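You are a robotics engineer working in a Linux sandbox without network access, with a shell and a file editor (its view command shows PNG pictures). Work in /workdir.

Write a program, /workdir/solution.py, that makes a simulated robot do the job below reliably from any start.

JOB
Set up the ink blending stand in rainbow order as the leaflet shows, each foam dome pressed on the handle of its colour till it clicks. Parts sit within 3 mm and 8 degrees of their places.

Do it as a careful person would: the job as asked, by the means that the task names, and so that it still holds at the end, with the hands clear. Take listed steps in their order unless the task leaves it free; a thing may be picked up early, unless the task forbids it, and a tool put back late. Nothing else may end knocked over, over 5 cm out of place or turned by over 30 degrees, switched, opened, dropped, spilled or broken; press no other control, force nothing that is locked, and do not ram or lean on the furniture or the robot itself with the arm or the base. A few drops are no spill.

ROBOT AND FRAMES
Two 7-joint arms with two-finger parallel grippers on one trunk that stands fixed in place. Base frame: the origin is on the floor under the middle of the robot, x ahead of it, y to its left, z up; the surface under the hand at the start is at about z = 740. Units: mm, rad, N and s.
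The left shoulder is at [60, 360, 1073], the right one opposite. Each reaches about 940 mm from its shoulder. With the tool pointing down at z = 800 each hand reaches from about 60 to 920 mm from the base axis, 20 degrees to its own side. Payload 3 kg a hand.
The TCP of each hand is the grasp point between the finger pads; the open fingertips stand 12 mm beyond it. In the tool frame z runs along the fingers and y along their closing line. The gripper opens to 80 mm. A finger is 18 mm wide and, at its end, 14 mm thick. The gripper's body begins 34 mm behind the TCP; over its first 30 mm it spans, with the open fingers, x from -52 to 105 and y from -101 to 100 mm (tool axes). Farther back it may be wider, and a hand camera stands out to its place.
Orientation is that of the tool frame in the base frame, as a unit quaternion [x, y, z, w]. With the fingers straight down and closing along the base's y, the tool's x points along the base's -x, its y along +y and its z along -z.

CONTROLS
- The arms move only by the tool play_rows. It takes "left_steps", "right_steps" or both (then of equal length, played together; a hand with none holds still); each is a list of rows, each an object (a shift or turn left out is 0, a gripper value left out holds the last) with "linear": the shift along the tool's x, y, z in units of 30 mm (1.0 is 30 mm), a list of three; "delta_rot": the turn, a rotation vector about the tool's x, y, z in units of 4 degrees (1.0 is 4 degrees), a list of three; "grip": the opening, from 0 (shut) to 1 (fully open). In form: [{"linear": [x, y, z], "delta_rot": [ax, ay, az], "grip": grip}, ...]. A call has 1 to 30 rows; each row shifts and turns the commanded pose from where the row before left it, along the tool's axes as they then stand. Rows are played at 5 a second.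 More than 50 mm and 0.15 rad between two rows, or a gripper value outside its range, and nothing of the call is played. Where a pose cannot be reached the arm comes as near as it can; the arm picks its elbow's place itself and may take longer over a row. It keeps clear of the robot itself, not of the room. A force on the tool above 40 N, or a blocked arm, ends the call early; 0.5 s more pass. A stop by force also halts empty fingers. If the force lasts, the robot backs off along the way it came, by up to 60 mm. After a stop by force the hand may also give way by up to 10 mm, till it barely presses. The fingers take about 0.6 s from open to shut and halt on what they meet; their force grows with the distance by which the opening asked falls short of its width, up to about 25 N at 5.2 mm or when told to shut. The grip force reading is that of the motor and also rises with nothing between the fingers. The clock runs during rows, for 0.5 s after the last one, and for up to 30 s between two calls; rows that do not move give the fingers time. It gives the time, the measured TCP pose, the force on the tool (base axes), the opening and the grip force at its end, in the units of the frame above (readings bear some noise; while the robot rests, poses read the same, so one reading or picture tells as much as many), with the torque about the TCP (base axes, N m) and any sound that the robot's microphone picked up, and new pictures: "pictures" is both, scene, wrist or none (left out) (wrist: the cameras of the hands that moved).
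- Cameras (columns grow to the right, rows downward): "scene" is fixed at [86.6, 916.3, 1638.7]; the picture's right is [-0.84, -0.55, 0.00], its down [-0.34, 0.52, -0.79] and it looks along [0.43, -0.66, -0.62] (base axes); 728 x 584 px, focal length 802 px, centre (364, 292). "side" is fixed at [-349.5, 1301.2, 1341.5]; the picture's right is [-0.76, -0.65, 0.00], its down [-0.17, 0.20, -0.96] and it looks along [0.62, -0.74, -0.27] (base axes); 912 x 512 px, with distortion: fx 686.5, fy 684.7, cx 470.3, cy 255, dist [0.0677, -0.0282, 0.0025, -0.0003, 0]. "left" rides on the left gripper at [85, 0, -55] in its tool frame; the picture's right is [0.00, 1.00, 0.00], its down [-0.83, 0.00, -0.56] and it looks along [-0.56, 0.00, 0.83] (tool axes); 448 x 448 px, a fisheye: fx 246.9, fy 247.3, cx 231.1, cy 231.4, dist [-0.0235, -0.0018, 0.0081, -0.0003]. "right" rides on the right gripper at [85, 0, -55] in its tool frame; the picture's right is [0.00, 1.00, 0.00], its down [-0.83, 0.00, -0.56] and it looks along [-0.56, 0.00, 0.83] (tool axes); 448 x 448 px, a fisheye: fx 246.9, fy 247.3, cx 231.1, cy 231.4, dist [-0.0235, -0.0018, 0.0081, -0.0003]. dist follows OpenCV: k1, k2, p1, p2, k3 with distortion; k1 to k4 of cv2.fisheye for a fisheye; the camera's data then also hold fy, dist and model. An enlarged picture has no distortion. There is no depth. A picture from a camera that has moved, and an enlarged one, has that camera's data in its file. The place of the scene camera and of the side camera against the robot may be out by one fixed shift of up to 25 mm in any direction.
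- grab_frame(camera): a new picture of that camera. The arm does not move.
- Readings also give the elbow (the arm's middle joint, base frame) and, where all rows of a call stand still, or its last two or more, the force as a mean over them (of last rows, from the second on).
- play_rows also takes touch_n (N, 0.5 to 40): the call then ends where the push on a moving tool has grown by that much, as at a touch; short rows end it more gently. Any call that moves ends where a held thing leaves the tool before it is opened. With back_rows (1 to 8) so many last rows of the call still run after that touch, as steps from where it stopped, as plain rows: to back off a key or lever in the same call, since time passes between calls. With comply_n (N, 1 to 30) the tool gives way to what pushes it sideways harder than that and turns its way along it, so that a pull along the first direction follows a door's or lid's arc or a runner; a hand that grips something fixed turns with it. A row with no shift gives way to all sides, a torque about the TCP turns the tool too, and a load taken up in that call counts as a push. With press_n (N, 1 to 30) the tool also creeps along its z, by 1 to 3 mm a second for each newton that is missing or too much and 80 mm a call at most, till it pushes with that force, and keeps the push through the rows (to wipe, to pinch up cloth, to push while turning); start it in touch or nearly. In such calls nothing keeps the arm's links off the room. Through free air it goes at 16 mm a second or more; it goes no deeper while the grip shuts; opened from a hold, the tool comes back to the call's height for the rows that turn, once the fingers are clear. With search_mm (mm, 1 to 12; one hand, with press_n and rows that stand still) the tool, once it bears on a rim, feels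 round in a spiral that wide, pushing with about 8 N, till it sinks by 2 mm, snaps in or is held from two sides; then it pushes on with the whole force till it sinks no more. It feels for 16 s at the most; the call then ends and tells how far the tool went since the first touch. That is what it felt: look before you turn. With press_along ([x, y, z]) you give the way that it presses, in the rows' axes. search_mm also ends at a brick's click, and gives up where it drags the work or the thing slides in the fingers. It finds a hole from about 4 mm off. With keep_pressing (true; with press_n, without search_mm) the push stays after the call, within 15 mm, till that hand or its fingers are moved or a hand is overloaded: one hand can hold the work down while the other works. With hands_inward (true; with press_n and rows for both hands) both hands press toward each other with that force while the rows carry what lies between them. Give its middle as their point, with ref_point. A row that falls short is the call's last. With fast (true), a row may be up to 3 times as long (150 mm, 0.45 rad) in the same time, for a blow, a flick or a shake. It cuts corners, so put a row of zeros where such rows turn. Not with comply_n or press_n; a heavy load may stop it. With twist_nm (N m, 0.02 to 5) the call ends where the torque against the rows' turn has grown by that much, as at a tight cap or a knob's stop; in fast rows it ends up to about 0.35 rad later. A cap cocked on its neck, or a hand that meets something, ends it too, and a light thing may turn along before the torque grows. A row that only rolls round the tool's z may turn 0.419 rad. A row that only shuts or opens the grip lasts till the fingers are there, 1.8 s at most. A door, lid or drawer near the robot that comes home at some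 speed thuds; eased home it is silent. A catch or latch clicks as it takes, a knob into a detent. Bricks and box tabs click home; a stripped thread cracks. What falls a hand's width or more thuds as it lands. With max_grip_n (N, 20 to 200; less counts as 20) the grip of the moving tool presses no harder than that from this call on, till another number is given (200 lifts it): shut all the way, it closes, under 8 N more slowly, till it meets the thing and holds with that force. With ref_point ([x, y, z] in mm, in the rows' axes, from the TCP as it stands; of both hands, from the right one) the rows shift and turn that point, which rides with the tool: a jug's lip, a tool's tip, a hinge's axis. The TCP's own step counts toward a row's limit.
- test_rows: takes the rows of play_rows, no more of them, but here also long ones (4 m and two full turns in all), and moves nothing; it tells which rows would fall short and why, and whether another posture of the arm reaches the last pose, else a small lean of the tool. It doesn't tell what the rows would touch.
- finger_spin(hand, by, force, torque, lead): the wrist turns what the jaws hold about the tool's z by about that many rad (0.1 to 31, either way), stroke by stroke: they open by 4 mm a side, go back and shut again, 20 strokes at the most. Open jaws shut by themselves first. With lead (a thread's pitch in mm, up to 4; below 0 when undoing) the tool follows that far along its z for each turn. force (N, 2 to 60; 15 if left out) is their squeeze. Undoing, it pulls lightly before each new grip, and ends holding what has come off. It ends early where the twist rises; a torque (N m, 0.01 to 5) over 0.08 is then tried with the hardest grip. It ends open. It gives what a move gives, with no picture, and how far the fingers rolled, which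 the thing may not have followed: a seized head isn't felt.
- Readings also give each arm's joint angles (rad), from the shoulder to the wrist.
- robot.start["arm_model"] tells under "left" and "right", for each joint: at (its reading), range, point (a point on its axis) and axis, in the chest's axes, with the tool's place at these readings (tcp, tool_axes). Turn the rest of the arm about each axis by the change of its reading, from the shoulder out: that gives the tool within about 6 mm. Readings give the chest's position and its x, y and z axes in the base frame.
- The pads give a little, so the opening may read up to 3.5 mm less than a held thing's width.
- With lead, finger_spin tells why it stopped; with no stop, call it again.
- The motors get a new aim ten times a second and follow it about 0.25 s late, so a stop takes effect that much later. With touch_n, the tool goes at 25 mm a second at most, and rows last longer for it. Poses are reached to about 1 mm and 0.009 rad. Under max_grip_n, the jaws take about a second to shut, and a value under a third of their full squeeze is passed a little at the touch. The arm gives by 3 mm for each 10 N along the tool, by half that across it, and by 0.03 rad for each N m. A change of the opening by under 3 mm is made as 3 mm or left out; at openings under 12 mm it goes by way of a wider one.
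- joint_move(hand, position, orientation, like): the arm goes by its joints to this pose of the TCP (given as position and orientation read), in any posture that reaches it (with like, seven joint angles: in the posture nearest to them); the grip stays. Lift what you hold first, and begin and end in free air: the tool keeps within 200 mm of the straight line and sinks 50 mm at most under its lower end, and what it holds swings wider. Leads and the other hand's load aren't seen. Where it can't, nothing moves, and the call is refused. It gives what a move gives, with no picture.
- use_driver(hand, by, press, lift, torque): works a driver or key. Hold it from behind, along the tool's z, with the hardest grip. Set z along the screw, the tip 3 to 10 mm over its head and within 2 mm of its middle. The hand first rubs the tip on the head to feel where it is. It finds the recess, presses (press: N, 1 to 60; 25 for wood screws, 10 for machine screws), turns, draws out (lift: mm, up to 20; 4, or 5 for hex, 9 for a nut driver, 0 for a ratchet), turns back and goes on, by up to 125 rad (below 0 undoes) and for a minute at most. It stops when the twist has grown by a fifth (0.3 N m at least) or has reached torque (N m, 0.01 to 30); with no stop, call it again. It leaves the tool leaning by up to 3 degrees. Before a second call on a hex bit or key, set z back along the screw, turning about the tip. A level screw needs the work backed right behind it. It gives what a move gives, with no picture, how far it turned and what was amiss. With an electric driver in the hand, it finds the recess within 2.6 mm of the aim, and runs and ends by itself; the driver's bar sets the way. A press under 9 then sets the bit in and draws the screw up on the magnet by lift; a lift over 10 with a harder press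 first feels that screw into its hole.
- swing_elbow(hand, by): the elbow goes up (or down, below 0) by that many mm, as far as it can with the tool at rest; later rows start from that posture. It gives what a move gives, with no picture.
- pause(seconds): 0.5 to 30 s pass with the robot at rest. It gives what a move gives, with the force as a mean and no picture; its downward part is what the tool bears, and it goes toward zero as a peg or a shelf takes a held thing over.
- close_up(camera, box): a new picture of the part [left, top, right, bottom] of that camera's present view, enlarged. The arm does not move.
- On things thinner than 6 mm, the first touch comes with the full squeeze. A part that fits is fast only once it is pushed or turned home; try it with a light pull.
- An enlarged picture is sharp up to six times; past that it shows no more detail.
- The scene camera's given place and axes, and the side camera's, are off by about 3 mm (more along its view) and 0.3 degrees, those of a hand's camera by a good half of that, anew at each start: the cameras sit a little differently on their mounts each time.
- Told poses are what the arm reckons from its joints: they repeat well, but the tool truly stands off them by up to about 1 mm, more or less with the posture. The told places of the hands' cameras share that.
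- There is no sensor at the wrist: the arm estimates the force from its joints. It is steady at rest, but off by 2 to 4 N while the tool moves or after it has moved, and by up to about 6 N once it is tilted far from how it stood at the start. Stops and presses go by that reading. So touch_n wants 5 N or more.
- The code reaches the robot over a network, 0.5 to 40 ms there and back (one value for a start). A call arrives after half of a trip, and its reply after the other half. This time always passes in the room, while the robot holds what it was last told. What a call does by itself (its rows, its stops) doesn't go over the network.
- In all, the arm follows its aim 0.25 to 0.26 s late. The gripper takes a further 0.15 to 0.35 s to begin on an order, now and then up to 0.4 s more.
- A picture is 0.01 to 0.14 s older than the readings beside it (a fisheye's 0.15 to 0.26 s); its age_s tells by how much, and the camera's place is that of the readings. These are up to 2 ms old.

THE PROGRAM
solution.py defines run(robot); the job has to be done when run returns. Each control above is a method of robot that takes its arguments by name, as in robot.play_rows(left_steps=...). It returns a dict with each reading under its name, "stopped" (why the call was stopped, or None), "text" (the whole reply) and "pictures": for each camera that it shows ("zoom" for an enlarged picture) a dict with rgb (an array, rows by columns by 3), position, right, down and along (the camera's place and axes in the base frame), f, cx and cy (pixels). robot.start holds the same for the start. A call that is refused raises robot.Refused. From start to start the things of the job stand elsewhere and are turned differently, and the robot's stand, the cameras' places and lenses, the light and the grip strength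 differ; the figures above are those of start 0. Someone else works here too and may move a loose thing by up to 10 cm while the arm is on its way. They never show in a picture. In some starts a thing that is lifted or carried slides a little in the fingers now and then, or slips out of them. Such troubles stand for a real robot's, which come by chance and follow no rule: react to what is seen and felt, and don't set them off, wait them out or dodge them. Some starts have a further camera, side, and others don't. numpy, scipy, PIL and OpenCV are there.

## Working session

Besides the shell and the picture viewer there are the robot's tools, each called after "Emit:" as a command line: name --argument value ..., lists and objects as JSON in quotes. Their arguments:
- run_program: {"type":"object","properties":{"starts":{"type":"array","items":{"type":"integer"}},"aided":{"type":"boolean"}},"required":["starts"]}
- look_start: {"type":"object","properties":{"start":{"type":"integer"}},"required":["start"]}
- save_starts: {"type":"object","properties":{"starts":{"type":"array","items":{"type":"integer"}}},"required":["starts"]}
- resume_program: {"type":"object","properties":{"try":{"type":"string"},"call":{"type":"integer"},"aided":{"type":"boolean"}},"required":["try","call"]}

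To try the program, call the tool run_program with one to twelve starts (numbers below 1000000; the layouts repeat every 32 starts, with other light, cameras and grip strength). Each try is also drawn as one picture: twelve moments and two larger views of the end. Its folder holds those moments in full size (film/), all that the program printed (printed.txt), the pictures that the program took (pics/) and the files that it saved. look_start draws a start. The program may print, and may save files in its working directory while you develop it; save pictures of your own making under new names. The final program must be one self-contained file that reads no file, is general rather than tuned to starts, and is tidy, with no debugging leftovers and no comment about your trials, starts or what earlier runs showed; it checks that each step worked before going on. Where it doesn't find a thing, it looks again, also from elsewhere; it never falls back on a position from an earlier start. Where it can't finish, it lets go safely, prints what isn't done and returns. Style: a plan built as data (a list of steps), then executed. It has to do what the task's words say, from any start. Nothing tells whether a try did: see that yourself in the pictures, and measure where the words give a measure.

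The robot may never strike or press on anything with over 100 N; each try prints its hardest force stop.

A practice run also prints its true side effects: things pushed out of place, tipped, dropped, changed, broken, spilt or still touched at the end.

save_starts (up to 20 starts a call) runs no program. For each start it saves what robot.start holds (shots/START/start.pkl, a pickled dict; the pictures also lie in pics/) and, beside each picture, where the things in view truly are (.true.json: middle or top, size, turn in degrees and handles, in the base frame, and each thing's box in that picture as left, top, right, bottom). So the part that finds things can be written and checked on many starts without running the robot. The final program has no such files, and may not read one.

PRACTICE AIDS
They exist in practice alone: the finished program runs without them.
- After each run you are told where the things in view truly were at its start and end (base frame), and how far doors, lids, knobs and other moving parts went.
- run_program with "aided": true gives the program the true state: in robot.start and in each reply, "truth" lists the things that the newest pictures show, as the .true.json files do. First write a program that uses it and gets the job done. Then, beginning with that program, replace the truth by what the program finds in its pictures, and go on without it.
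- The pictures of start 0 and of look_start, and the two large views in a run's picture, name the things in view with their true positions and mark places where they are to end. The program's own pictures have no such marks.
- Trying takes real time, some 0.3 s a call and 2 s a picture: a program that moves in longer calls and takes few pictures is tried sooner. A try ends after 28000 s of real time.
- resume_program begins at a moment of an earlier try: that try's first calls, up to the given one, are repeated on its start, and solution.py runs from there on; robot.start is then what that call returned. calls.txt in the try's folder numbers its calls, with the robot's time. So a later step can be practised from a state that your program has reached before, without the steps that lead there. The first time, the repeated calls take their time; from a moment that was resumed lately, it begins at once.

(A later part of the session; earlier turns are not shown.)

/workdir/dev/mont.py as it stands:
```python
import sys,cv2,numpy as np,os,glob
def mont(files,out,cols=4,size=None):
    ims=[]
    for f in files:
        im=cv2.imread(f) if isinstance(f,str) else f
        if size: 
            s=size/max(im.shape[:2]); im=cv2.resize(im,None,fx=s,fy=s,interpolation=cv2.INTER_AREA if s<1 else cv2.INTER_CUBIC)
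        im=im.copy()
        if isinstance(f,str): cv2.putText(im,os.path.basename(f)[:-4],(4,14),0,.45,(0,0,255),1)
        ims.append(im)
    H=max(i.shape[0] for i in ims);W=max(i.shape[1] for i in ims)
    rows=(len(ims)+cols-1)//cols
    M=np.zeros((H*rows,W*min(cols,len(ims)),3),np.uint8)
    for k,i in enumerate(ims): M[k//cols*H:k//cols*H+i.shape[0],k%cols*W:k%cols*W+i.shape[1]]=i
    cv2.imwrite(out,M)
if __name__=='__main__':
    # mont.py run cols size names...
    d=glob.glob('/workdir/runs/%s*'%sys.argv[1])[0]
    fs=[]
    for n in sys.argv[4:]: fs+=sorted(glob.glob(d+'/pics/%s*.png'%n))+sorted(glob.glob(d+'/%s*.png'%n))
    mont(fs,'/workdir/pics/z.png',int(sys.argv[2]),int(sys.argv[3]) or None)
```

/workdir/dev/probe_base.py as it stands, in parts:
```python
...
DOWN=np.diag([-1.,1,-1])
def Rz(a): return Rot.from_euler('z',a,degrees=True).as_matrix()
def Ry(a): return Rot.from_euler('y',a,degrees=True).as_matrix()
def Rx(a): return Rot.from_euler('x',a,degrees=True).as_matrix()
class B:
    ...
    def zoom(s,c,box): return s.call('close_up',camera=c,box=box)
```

View /workdir/pics/z.png

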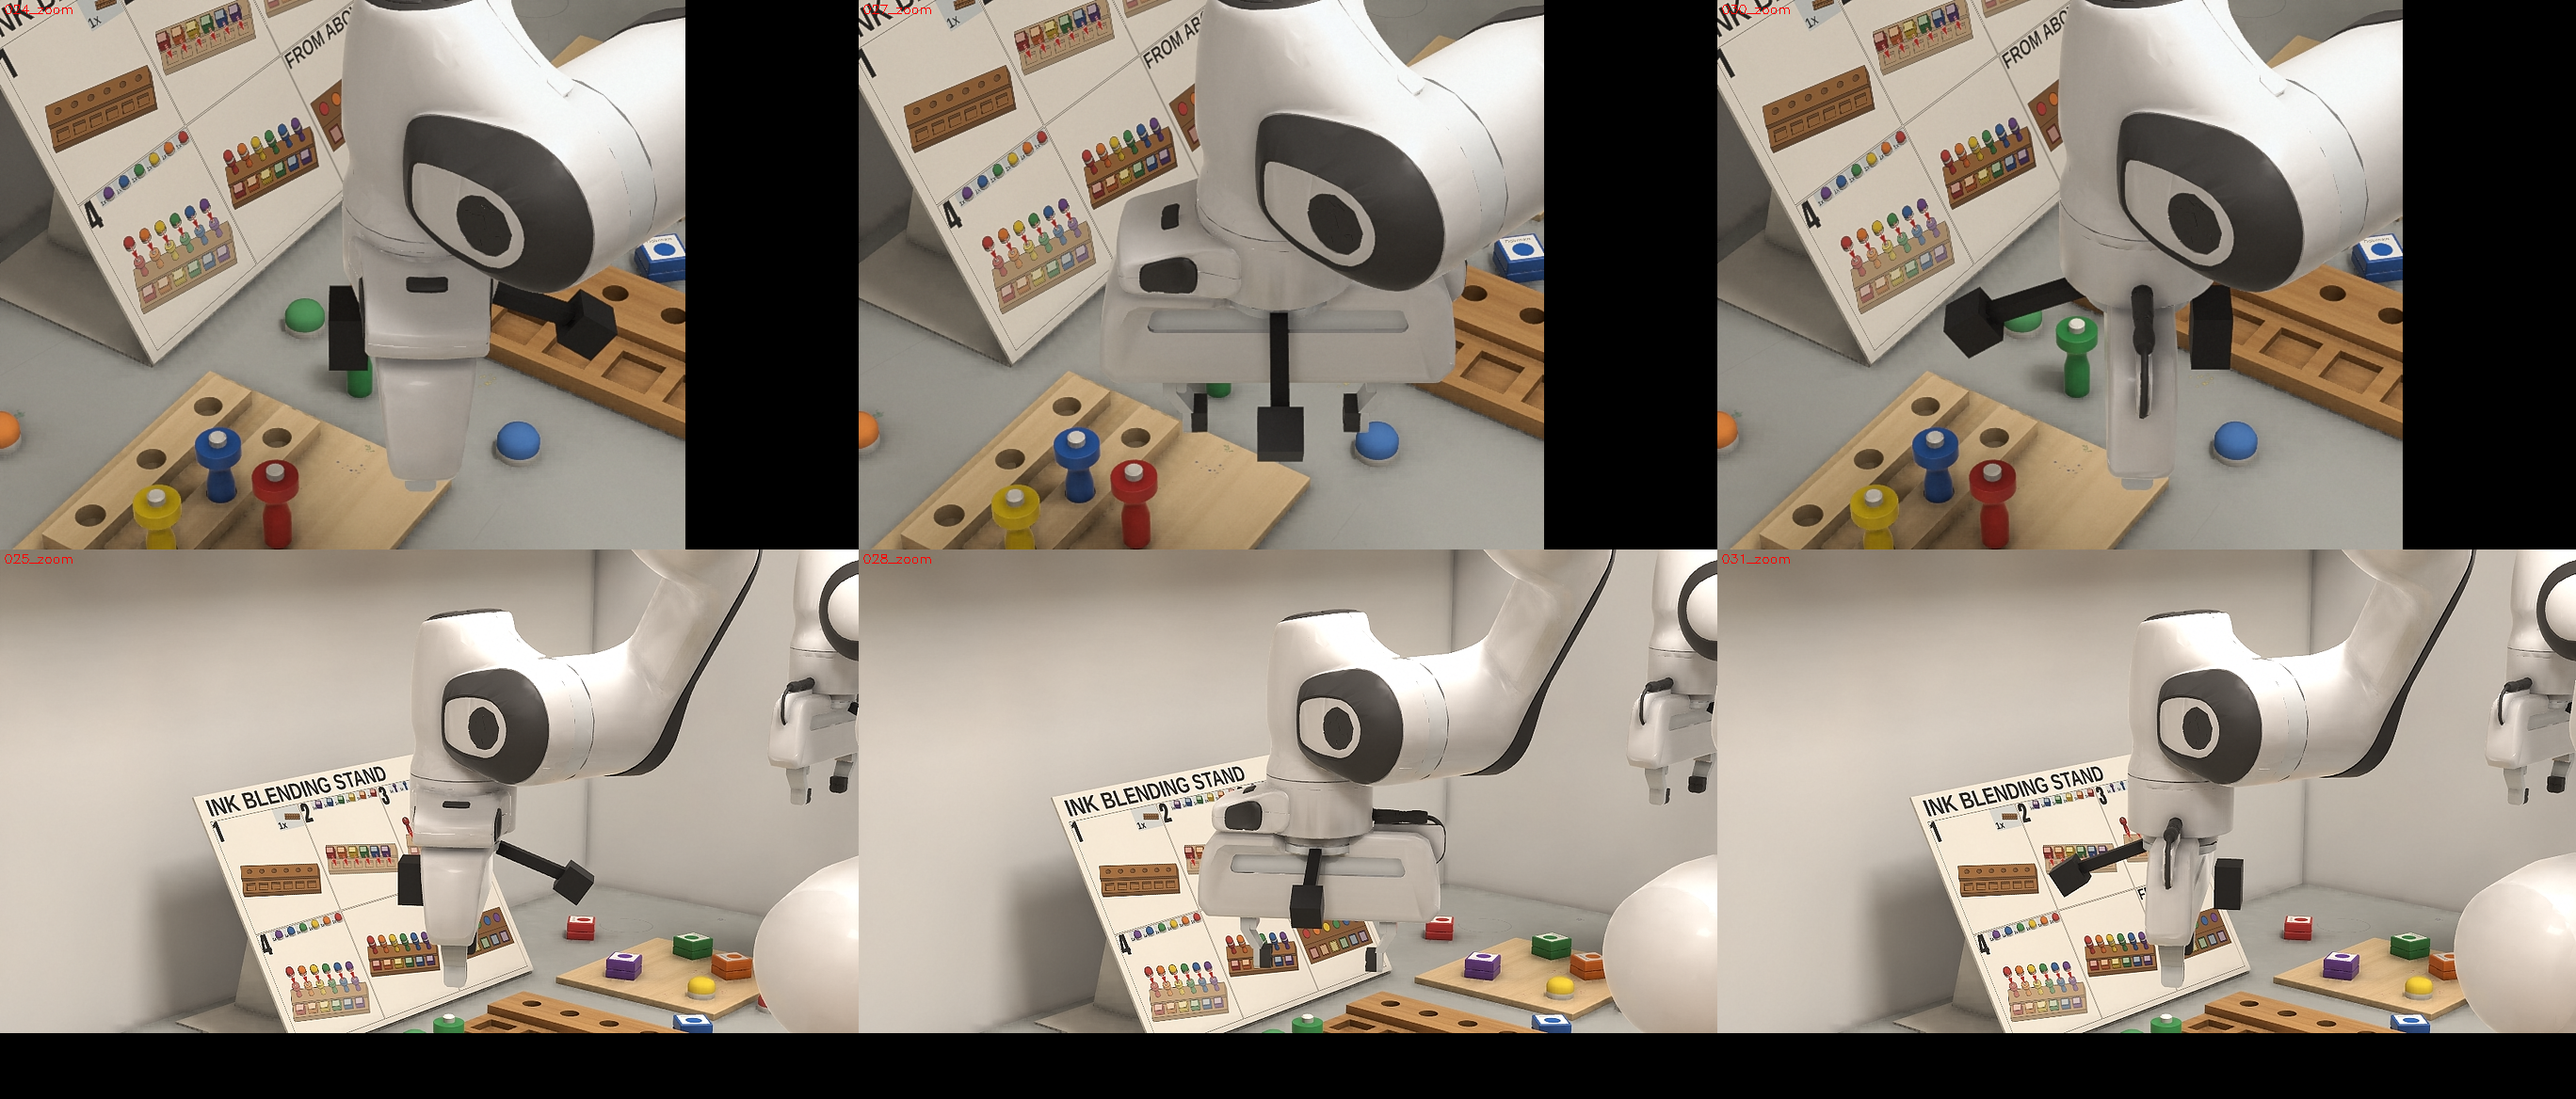

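View /workdir/pics/z2.png

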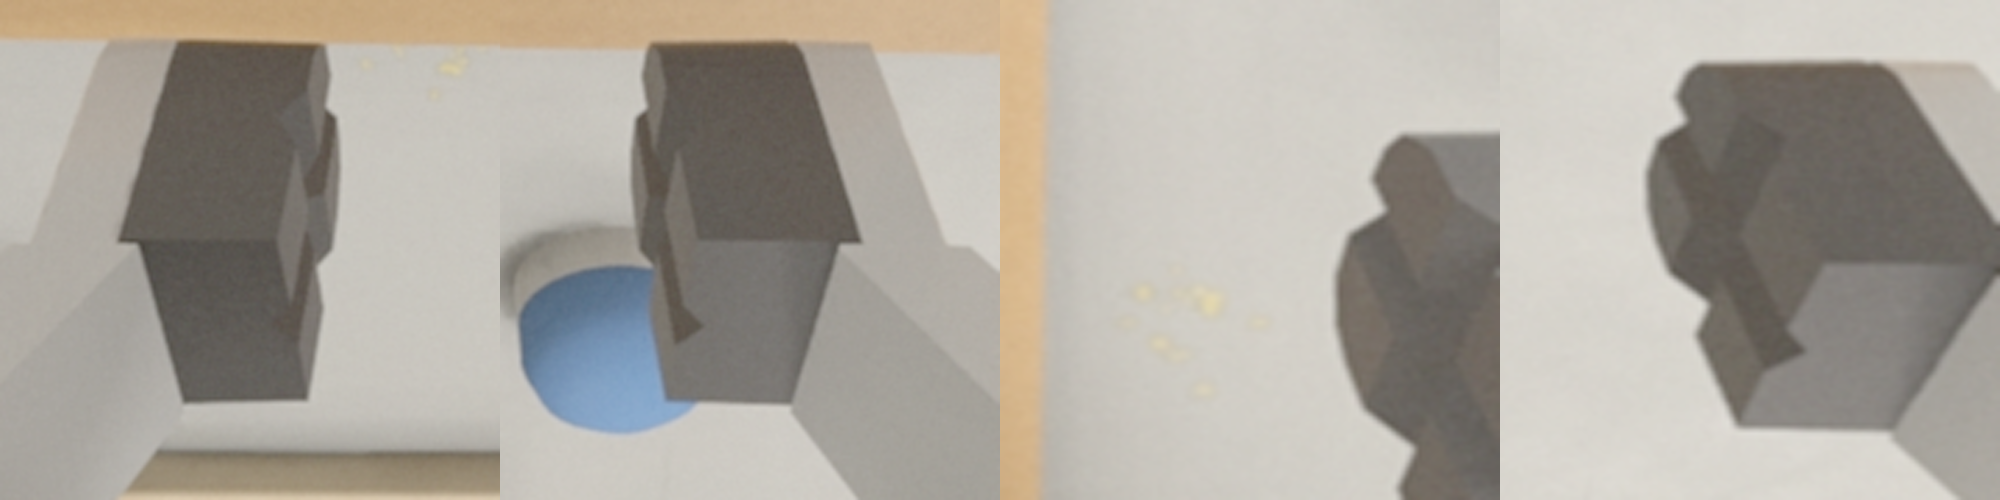

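```bash
cd /workdir; cat > dev/cam.py <<'E'
import json,cv2,numpy as np,glob
def load(run,name):
    d=glob.glob('/workdir/runs/%s*'%run)[0] if not run.startswith('/') else run
    f=glob.glob(d+'/pics/%s*.png'%name)[0]
    p=json.load(open(f[:-4]+'.json'))
    p['rgb']=cv2.imread(f)[...,::-1].copy()
    for k in ('position','right','down','along'): p[k]=np.array(p[k])
    return p
def proj(p,X):
    R=np.array([p['right'],p['down'],p['along']])
    c=(np.asarray(X,float)-p['position'])@R.T
    fy=p.get('fy',p['f'])
    if p.get('model')=='fisheye':
        r=np.hypot(c[...,0],c[...,1])+1e-12;th=np.arctan2(r,c[...,2]);k=p['dist'];t2=th*th
        s=th*(1+t2*(k[0]+t2*(k[1]+t2*(k[2]+t2*k[3]))))/r
        x,y=c[...,0]*s,c[...,1]*s
    else:
        x,y=c[...,0]/c[...,2],c[...,1]/c[...,2]
        if p.get('model')=='radial':
            k1,k2,p1,p2,k3=p['dist'];r2=x*x+y*y;s=1+r2*(k1+r2*(k2+r2*k3))
            x,y=x*s+2*p1*x*y+p2*(r2+2*x*x),y*s+p1*(r2+2*y*y)+2*p2*x*y
    return np.stack([p['f']*x+p['cx'],fy*y+p['cy']],-1)
def ortho(p,o,ex,ey,xr,yr,res=0.25,grid=10,gamma=1):
    xs=np.arange(xr[0],xr[1],res);ys=np.arange(yr[1],yr[0],-res)
    X=np.array(o,float)+xs[None,:,None]*np.array(ex,float)+ys[:,None,None]*np.array(ey,float)
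    uv=proj(p,X).astype(np.float32)
    im=cv2.remap(p['rgb'][...,::-1].copy(),uv[...,0]-.5,uv[...,1]-.5,cv2.INTER_CUBIC)
    im=(255*(im/255.)**gamma).astype(np.uint8)
    if grid:
        ov=im.copy()
        for x in np.arange(np.ceil(xr[0]/grid)*grid,xr[1],grid):
            u=int(round((x-xr[0])/res));cv2.line(ov,(u,0),(u,len(ys)),(255,255,0),1);cv2.putText(im,'%d'%x,(u+1,10),0,.35,(0,0,255));cv2.putText(ov,'%d'%x,(u+1,10),0,.35,(0,0,255))
        for y in np.arange(np.ceil(yr[0]/grid)*grid,yr[1],grid):
            v=int(round((yr[1]-y)/res));cv2.line(ov,(0,v),(len(xs),v),(255,255,0),1);cv2.putText(im,'%d'%y,(0,v-1),0,.35,(0,0,255));cv2.putText(ov,'%d'%y,(0,v-1),0,.35,(0,0,255))
        im=cv2.addWeighted(im,.7,ov,.3,0)
    return im
E
cat dev/probe_base.py > solution.py; cat >> solution.py <<'E'
def box(b,cam,X,half):
    p=b.cams[cam]; R=np.array([p['right'],p['down'],p['along']]); c=R@(np.array(X,float)-p['position'])
    if p.get('model')=='fisheye':
        r=np.hypot(c[0],c[1]);th=np.arctan2(r,c[2]);s=th*(1-0.0235*th*th)/r
    else: s=1/c[2]
    u,v=p['f']*c[0]*s+p['cx'],p['f']*c[1]*s+p['cy']
    H,W=p['rgb'].shape[:2]
    return [max(0,u-half),max(0,v-half*H/W),min(W,u+half),min(H,v+half*H/W)]
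def run(robot):
    b=B(robot); b.cams=dict(robot.start['pictures'])
    def go(h,p,R,**k):
        r=b.go(h,p,R,**k); b.cams.update(r['pictures']); return r
    def z(cam,X,half): b.zoom(cam,box(b,cam,X,half))
    go('right',[450,-450,1050],DOWN)
    # hand side views, from the other hand's camera
    go('left',[450,100,1000],DOWN)
    C=np.array([[1,0,0],[0,0,1],[0,-1,0.]])@np.eye(3)
    Rv=Rx(90)@DOWN   # right tool pointing +y
    Rv=Rz(-90)@Ry(0)@DOWN
    go('right',[450,-250,1020],Rx(56)@Rz(90)@DOWN,pictures='wrist')
    z('right',[450,100,1060],110)
    z('right',[450,100,1020],50)
    go('left',[450,100,1000],Rz(90)@DOWN)
    z('right',[450,100,1060],110)
    z('right',[450,100,1020],50)
    go('right',[450,-450,1050],DOWN)
    # handle at 669,54 ; dome at ~ 560,70
    go('left',[620,54,900],DOWN)
    go('left',[640,54,830],Ry(-20)@DOWN,pictures='wrist')
    z('left',[669,54,775],70)
    go('left',[600,54,850],Rz(0)@DOWN,pictures='wrist')
    z('left',[669,54,775],50)
    go('left',[500,200,1100],DOWN,pictures='both')
    go('left',[650,400,1100],DOWN,pictures='both')
    go('left',[500,450,1100],DOWN)
    go('right',[650,-450,1100],DOWN,pictures='both')
    go('right',[650,-100,1100],DOWN,pictures='both')
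E
python3 - <<'E'
import sys;sys.path.insert(0,'/workdir/dev')
from cam import *
a=np.radians(179);ex=[np.cos(a),np.sin(a),0];ey=[-np.sin(a),np.cos(a),0]
ims=[]
for n,z in(('007',768),('009',768),('007',756),('009',756)):
    p=load('005',n);ims.append(ortho(p,[571,-97,z],ex,ey,(-180,180),(-80,80),res=0.35))
cv2.imwrite('/workdir/pics/z.png',np.vstack([np.hstack(ims[:2]),np.hstack(ims[2:])]))
E
```

```text
(no output)
```

Emit:
run_program --starts '[0]'

```text
start 0: the program ran to its end; ended at 30 s after 19 calls; force stops 0; side effects: none; picture: runs/006_start0/film.png
truly, at the start (base frame, mm): blending stand middle [571.0, -97.0, 754.0], turned 179.0 degrees; blending ink middle [870.0, -477.0, 752.0], turned -58.0 degrees; blending handle middle [625.0, 225.0, 783.0], turned -137.0 degrees; blending ink middle [615.0, -428.0, 761.0], turned -30.0 degrees; blending handle middle [777.0, 415.0, 774.0], turned 91.0 degrees; blending ink middle [536.0, -543.0, 752.0], turned -32.0 degrees; blending handle middle [677.0, 288.0, 783.0], turned -90.0 degrees; blending ink middle [696.0, -473.0, 761.0], turned 165.0 degrees; blending handle middle [669.0, 54.0, 774.0], turned -89.0 degrees; blending ink middle [541.0, -213.0, 752.0], turned -135.0 degrees; blending handle middle [677.0, 220.0, 783.0], turned -90.0 degrees; blending ink middle [714.0, -342.0, 761.0], turned 18.0 degrees; blending handle middle [664.0, 360.0, 774.0], turned -112.0 degrees; foam dome middle [525.0, -364.0, 751.0], turned 83.0 degrees; foam dome middle [863.0, 249.0, 751.0], turned 28.0 degrees; foam dome middle [600.0, -332.0, 760.0], turned -90.0 degrees
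truly, at the end (base frame, mm): blending stand middle [571.0, -97.0, 754.0], turned 179.0 degrees; blending ink middle [870.0, -477.0, 752.0], turned -58.0 degrees; blending handle middle [625.0, 225.0, 783.0], turned -137.0 degrees; blending ink middle [615.0, -428.0, 761.0], turned -30.0 degrees; blending handle middle [777.0, 415.0, 774.0], turned 91.0 degrees; blending ink middle [536.0, -543.0, 752.0], turned -32.0 degrees; blending handle middle [677.0, 288.0, 783.0], turned -90.0 degrees; blending ink middle [696.0, -473.0, 761.0], turned 165.0 degrees; blending handle middle [669.0, 54.0, 774.0], turned -89.0 degrees; blending ink middle [541.0, -213.0, 752.0], turned -135.0 degrees; blending handle middle [677.0, 220.0, 783.0], turned -90.0 degrees; blending ink middle [714.0, -342.0, 761.0], turned 18.0 degrees; blending handle middle [664.0, 360.0, 774.0], turned -112.0 degrees; foam dome middle [525.0, -364.0, 751.0], turned 83.0 degrees; foam dome middle [863.0, 249.0, 751.0], turned 28.0 degrees; foam dome middle [600.0, -332.0, 760.0], turned -90.0 degrees
go right [ 450 -450 1050] err [ 0.3 -0.8  0.5] [-0.23  0.11 -0.11] stop None t 2.6 F [-1.4, 0.9, 1.1] w 80.0 0.0 q [0.173, -0.457, -0.384, 2.56, -0.192, 1.019, -0.075]
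go left [ 450  100 1000] err [-1.2 -0.3 -0.2] [-0.11 -0.11 -0.11] stop None t 4.5 F [2.0, -2.7, -1.3] w 80.0 0.1 q [0.323, -0.148, 0.267, 2.433, 0.049, 0.852, 0.557]
go right [ 450 -250 1020] err [ 0.   0.6 -0.4] [-0.22 -0.1  -0.25] stop None t 7.8 F [2.3, -3.4, -2.3] w 80.0 0.1 q [1.197, -0.873, -1.272, 2.716, 0.237, 0.717, -1.705]
go left [ 450  100 1000] err [ 0.4 -0.1 -0.3] [-0.08 -0.24 -0.16] stop None t 11.0 F [1.5, -0.3, -1.7] w 80.0 0.1 q [0.045, -0.161, 0.539, 2.424, 0.105, 0.86, 2.082]
go right [ 450 -450 1050] err [-0.4 -0.2  0.8] [ 0.34 -0.11  0.  ] stop None t 14.3 F [-2.2, 0.0, -0.7] w 80.0 0.1 q [0.133, -0.456, -0.342, 2.566, -0.18, 1.014, -0.082]
go left [620  54 900] err [ 0.  -0.6 -0.5] [0.46 0.23 0.23] stop None t 17.4 F [2.8, -1.9, -2.1] w 80.0 0.0 q [0.021, 0.541, 0.522, 1.859, -0.342, 0.833, 0.712]
go left [640  54 830] err [-0.2 -0.4  0.5] [-0.34 -0.04  0.06] stop None t 18.5 F [0.3, -2.1, -4.3] w 80.0 0.0 q [0.246, 0.611, 0.225, 1.958, -0.824, 0.372, 1.155]
go left [600  54 850] err [0.5 1.2 0.1] [0.11 0.11 0.11] stop None t 19.7 F [1.7, -1.1, -0.6] w 80.0 0.0 q [0.028, 0.592, 0.508, 1.934, -0.419, 0.723, 0.78]
go left [ 500  200 1100] err [-1.4 -1.2 -1.1] [0.23 0.   0.11] stop None t 21.8 F [1.5, -3.5, -1.6] w 80.0 0.0 q [-0.229, -0.309, 0.536, 2.283, 0.176, 1.131, 0.209]
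go left [ 650  400 1100] err [-1.   1.3  1.9] [ 0.    0.   -0.34] stop None t 23.7 F [1.4, -1.3, -1.6] w 80.0 0.1 q [-0.396, 0.115, 0.34, 1.852, -0.04, 1.183, -0.037]
go left [ 500  450 1100] err [ 0.4 -0.4 -0.7] [-0.34 -0.11  0.23] stop None t 25.8 F [1.2, -1.9, -0.9] w 80.0 0.1 q [-0.504, -0.333, 0.283, 2.34, 0.094, 1.121, -0.281]
go right [ 650 -450 1100] err [0.4 0.4 0.2] [-0.23  0.11  0.11] stop None t 27.6 F [-1.4, 0.2, -0.2] w 80.0 0.0 q [0.183, 0.14, -0.353, 1.826, 0.054, 1.187, -0.187]
go right [ 650 -100 1100] err [-1.2 -1.   0. ] [0.   0.   0.23] stop None t 29.9 F [-2.1, 0.3, 0.5] w 80.0 0.0 q [0.548, 0.279, -0.154, 1.628, 0.044, 1.239, 0.389]
```

View /workdir/pics/z.png

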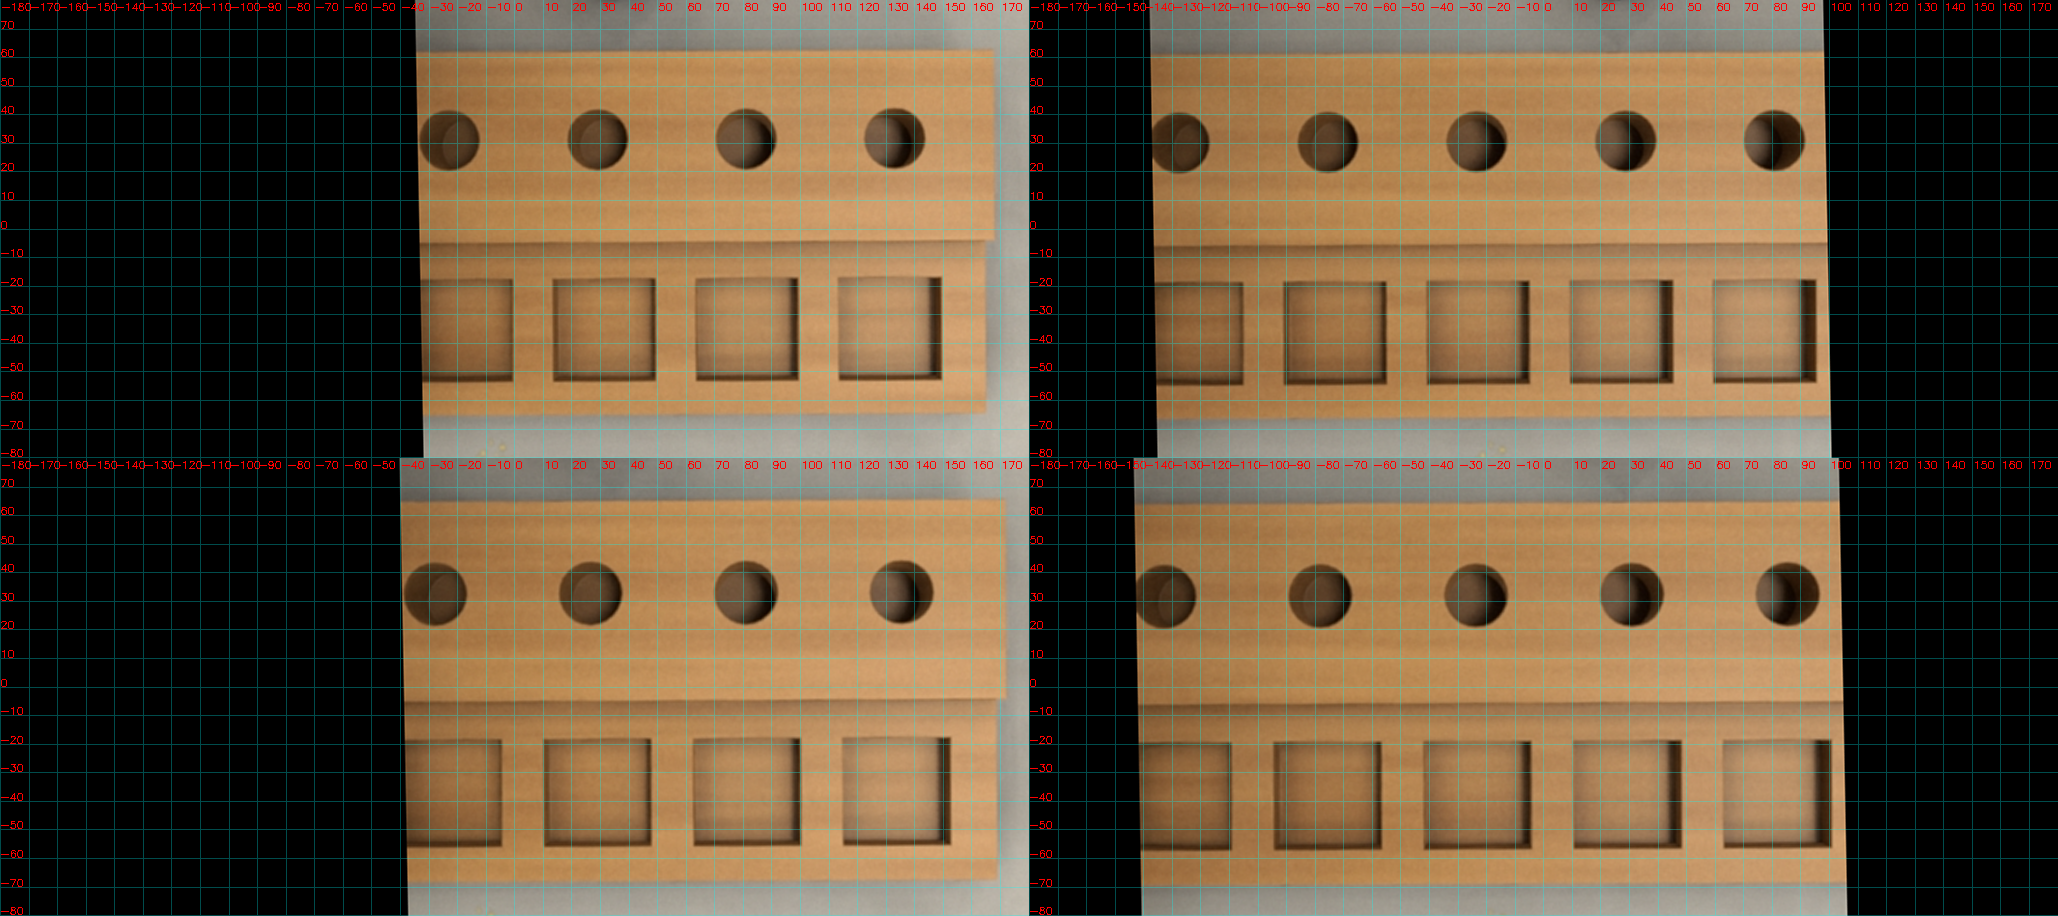

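```bash
cd /workdir; ls runs/006_start0/pics | grep png | tr '\n' ' '; python3 dev/mont.py 006 5 0 003 004 005 007 008 011 012 013 014 015_l 016_l 018_r 019_r; python3 - <<'E'
import sys;sys.path.insert(0,'/workdir/dev')
from cam import *
ims=[]
for n in ('004','007'):
    p=load('006',n);ims.append(ortho(p,[450,100,1000],[1,0,0],[0,0,1],(-130,130),(-30,230),res=0.3))
cv2.imwrite('/workdir/pics/z2.png',np.hstack(ims))
E
```

```text
000_left.png 000_right.png 000_scene.png 000_side.png 003_right.png 005_zoom.png 006_zoom.png 008_zoom.png 009_zoom.png 013_left.png 014_zoom.png 015_left.png 017_zoom.png 018_left.png 018_scene.png 019_left.png 019_scene.png 021_right.png 021_scene.png 022_right.png 022_scene.png Traceback (most recent call last):
  File "<stdin>", line 5, in <module>
  File "/workdir/dev/cam.py", line 4, in load
    f=glob.glob(d+'/pics/%s*.png'%name)[0]
      ~~~~~~~~~~~~~~~~~~~~~~~~~~~~~~~~~^^^
IndexError: list index out of range
```

View /workdir/pics/z.png

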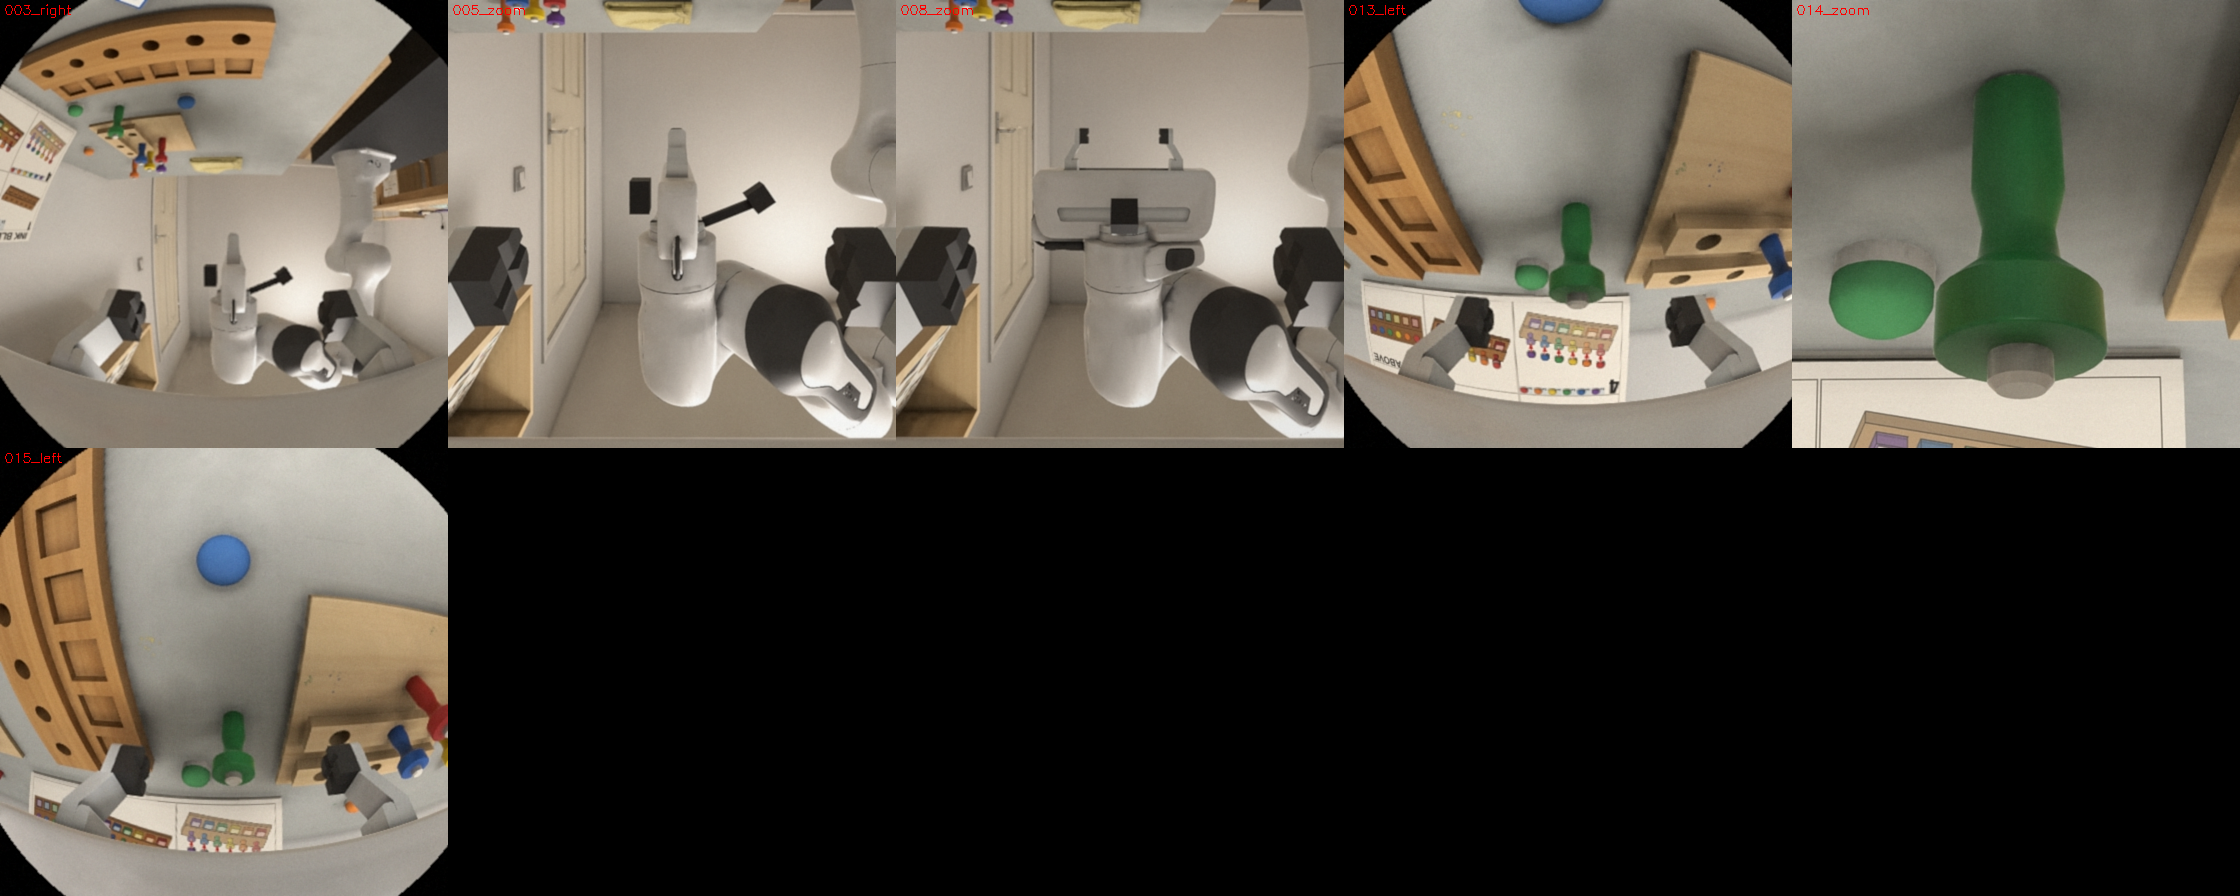

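View /workdir/pics/z2.png

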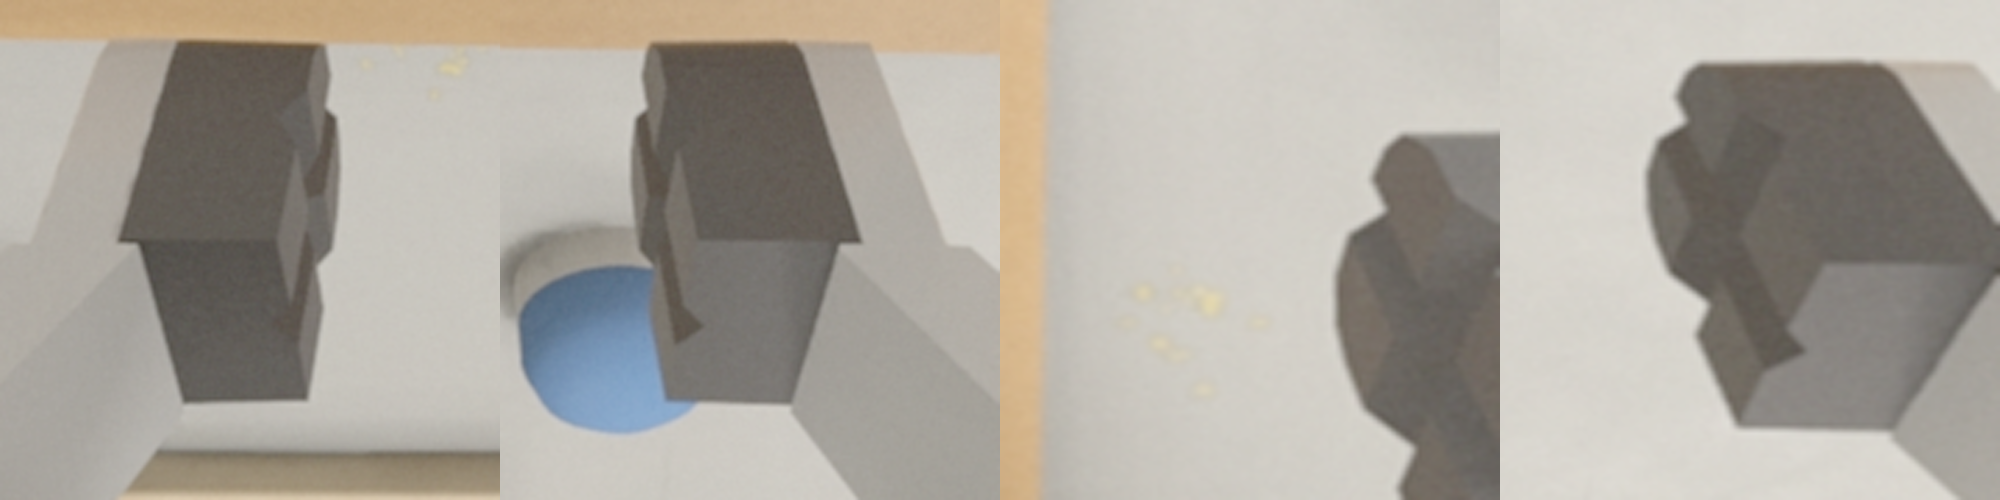

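```bash
cd /workdir; cat runs/006_start0/calls.txt | head -8; python3 - <<'E'
import sys;sys.path.insert(0,'/workdir/dev')
from cam import *
ims=[]
for n in ('005','008'):
    p=load('006',n);ims.append(ortho(p,[450,100,1000],[-1,0,0],[0,0,1],(-130,130),(-30,230),res=0.3))
ims2=[]
for n in ('006','009'):
    p=load('006',n);ims2.append(ortho(p,[450,100,1000],[-1,0,0],[0,0,1],(-65,65),(-30,100),res=0.15,grid=5))
cv2.imwrite('/workdir/pics/z2.png',np.vstack([np.hstack(ims),np.hstack(ims2)]))
E
```

```text
1 2.6 s play_rows
2 4.5 s play_rows
3 7.8 s play_rows
4 7.8 s close_up
5 7.8 s close_up
6 11.0 s play_rows
7 11.0 s close_up
8 11.0 s close_up
```

View /workdir/pics/z2.png

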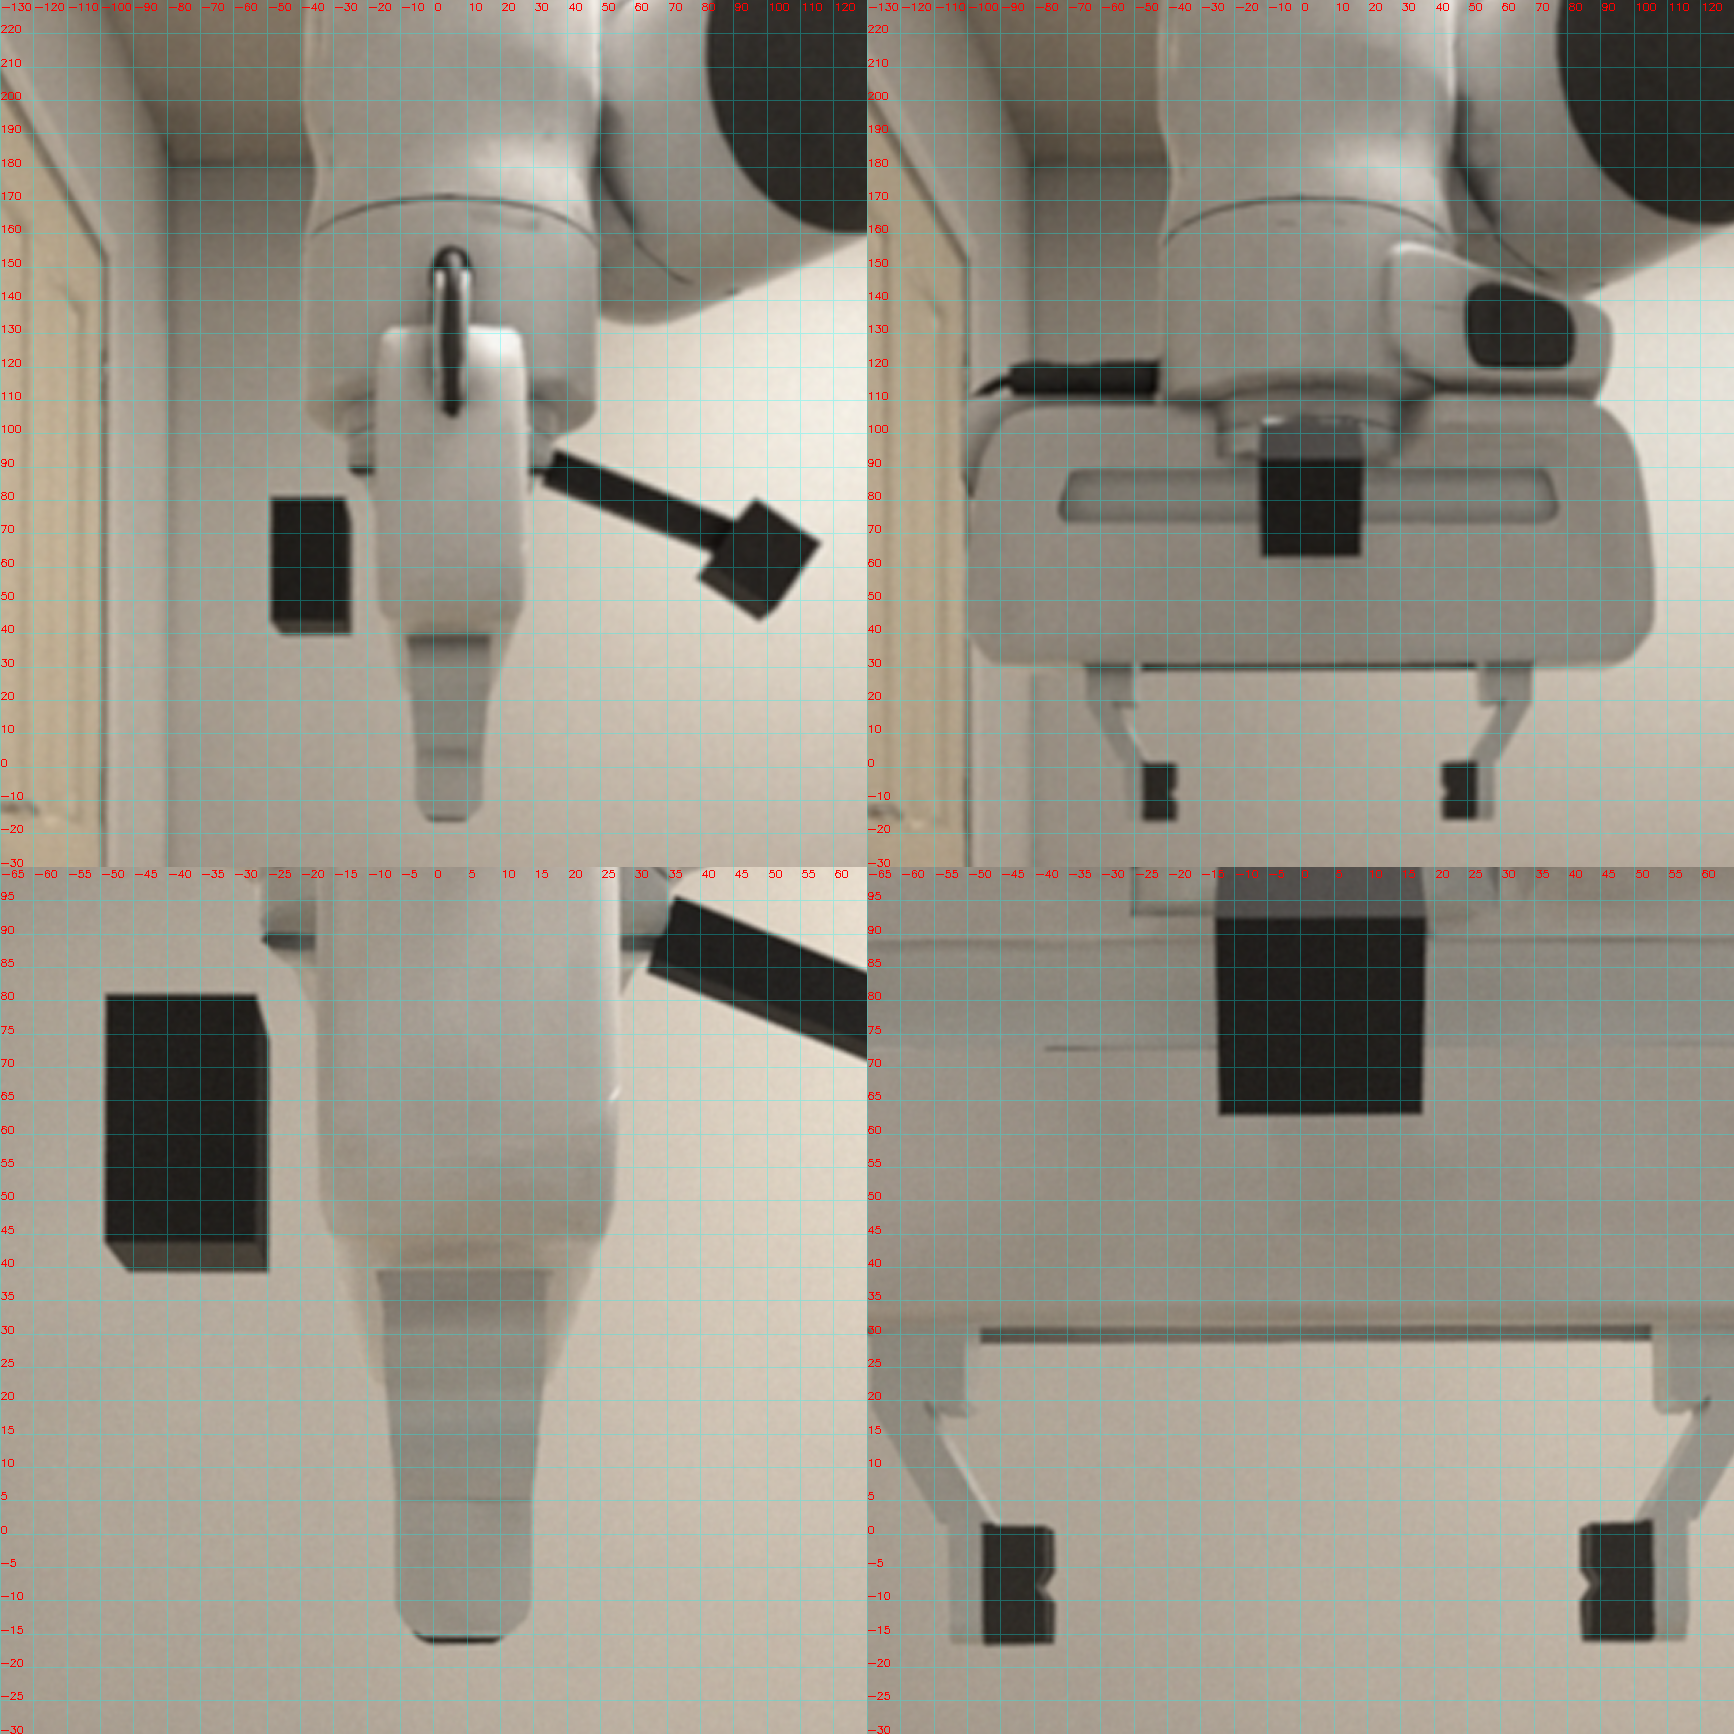

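```bash
cd /workdir; python3 - <<'E'
import sys;sys.path.insert(0,'/workdir/dev')
from cam import *
import pickle
ims=[]
for n in ('014','017'):
    p=load('006',n);ims.append(ortho(p,[669,54,740],[0,-1,0],[0,0,1],(-40,40),(-15,90),res=0.125,grid=5,gamma=.7))
p=load('004','008');ims.append(ortho(p,[694,387,754],[1,0,0],[0,1,0],(-40,40),(-50,55),res=0.125,grid=5,gamma=.7))
cv2.imwrite('/workdir/pics/z2.png',np.hstack(ims))
ims=[]
for n in ('018_l','019_l','021_r','022_r','019_s','022_s'):
    p=load('006',n);ims.append(ortho(p,[0,0,740],[0,-1,0],[1,0,0],(-900,900),(150,1200),res=2.5,grid=100))
cv2.imwrite('/workdir/pics/z.png',np.vstack([np.hstack(ims[:2]),np.hstack(ims[2:4]),np.hstack(ims[4:])]))
E
```

```text
(no output)
```

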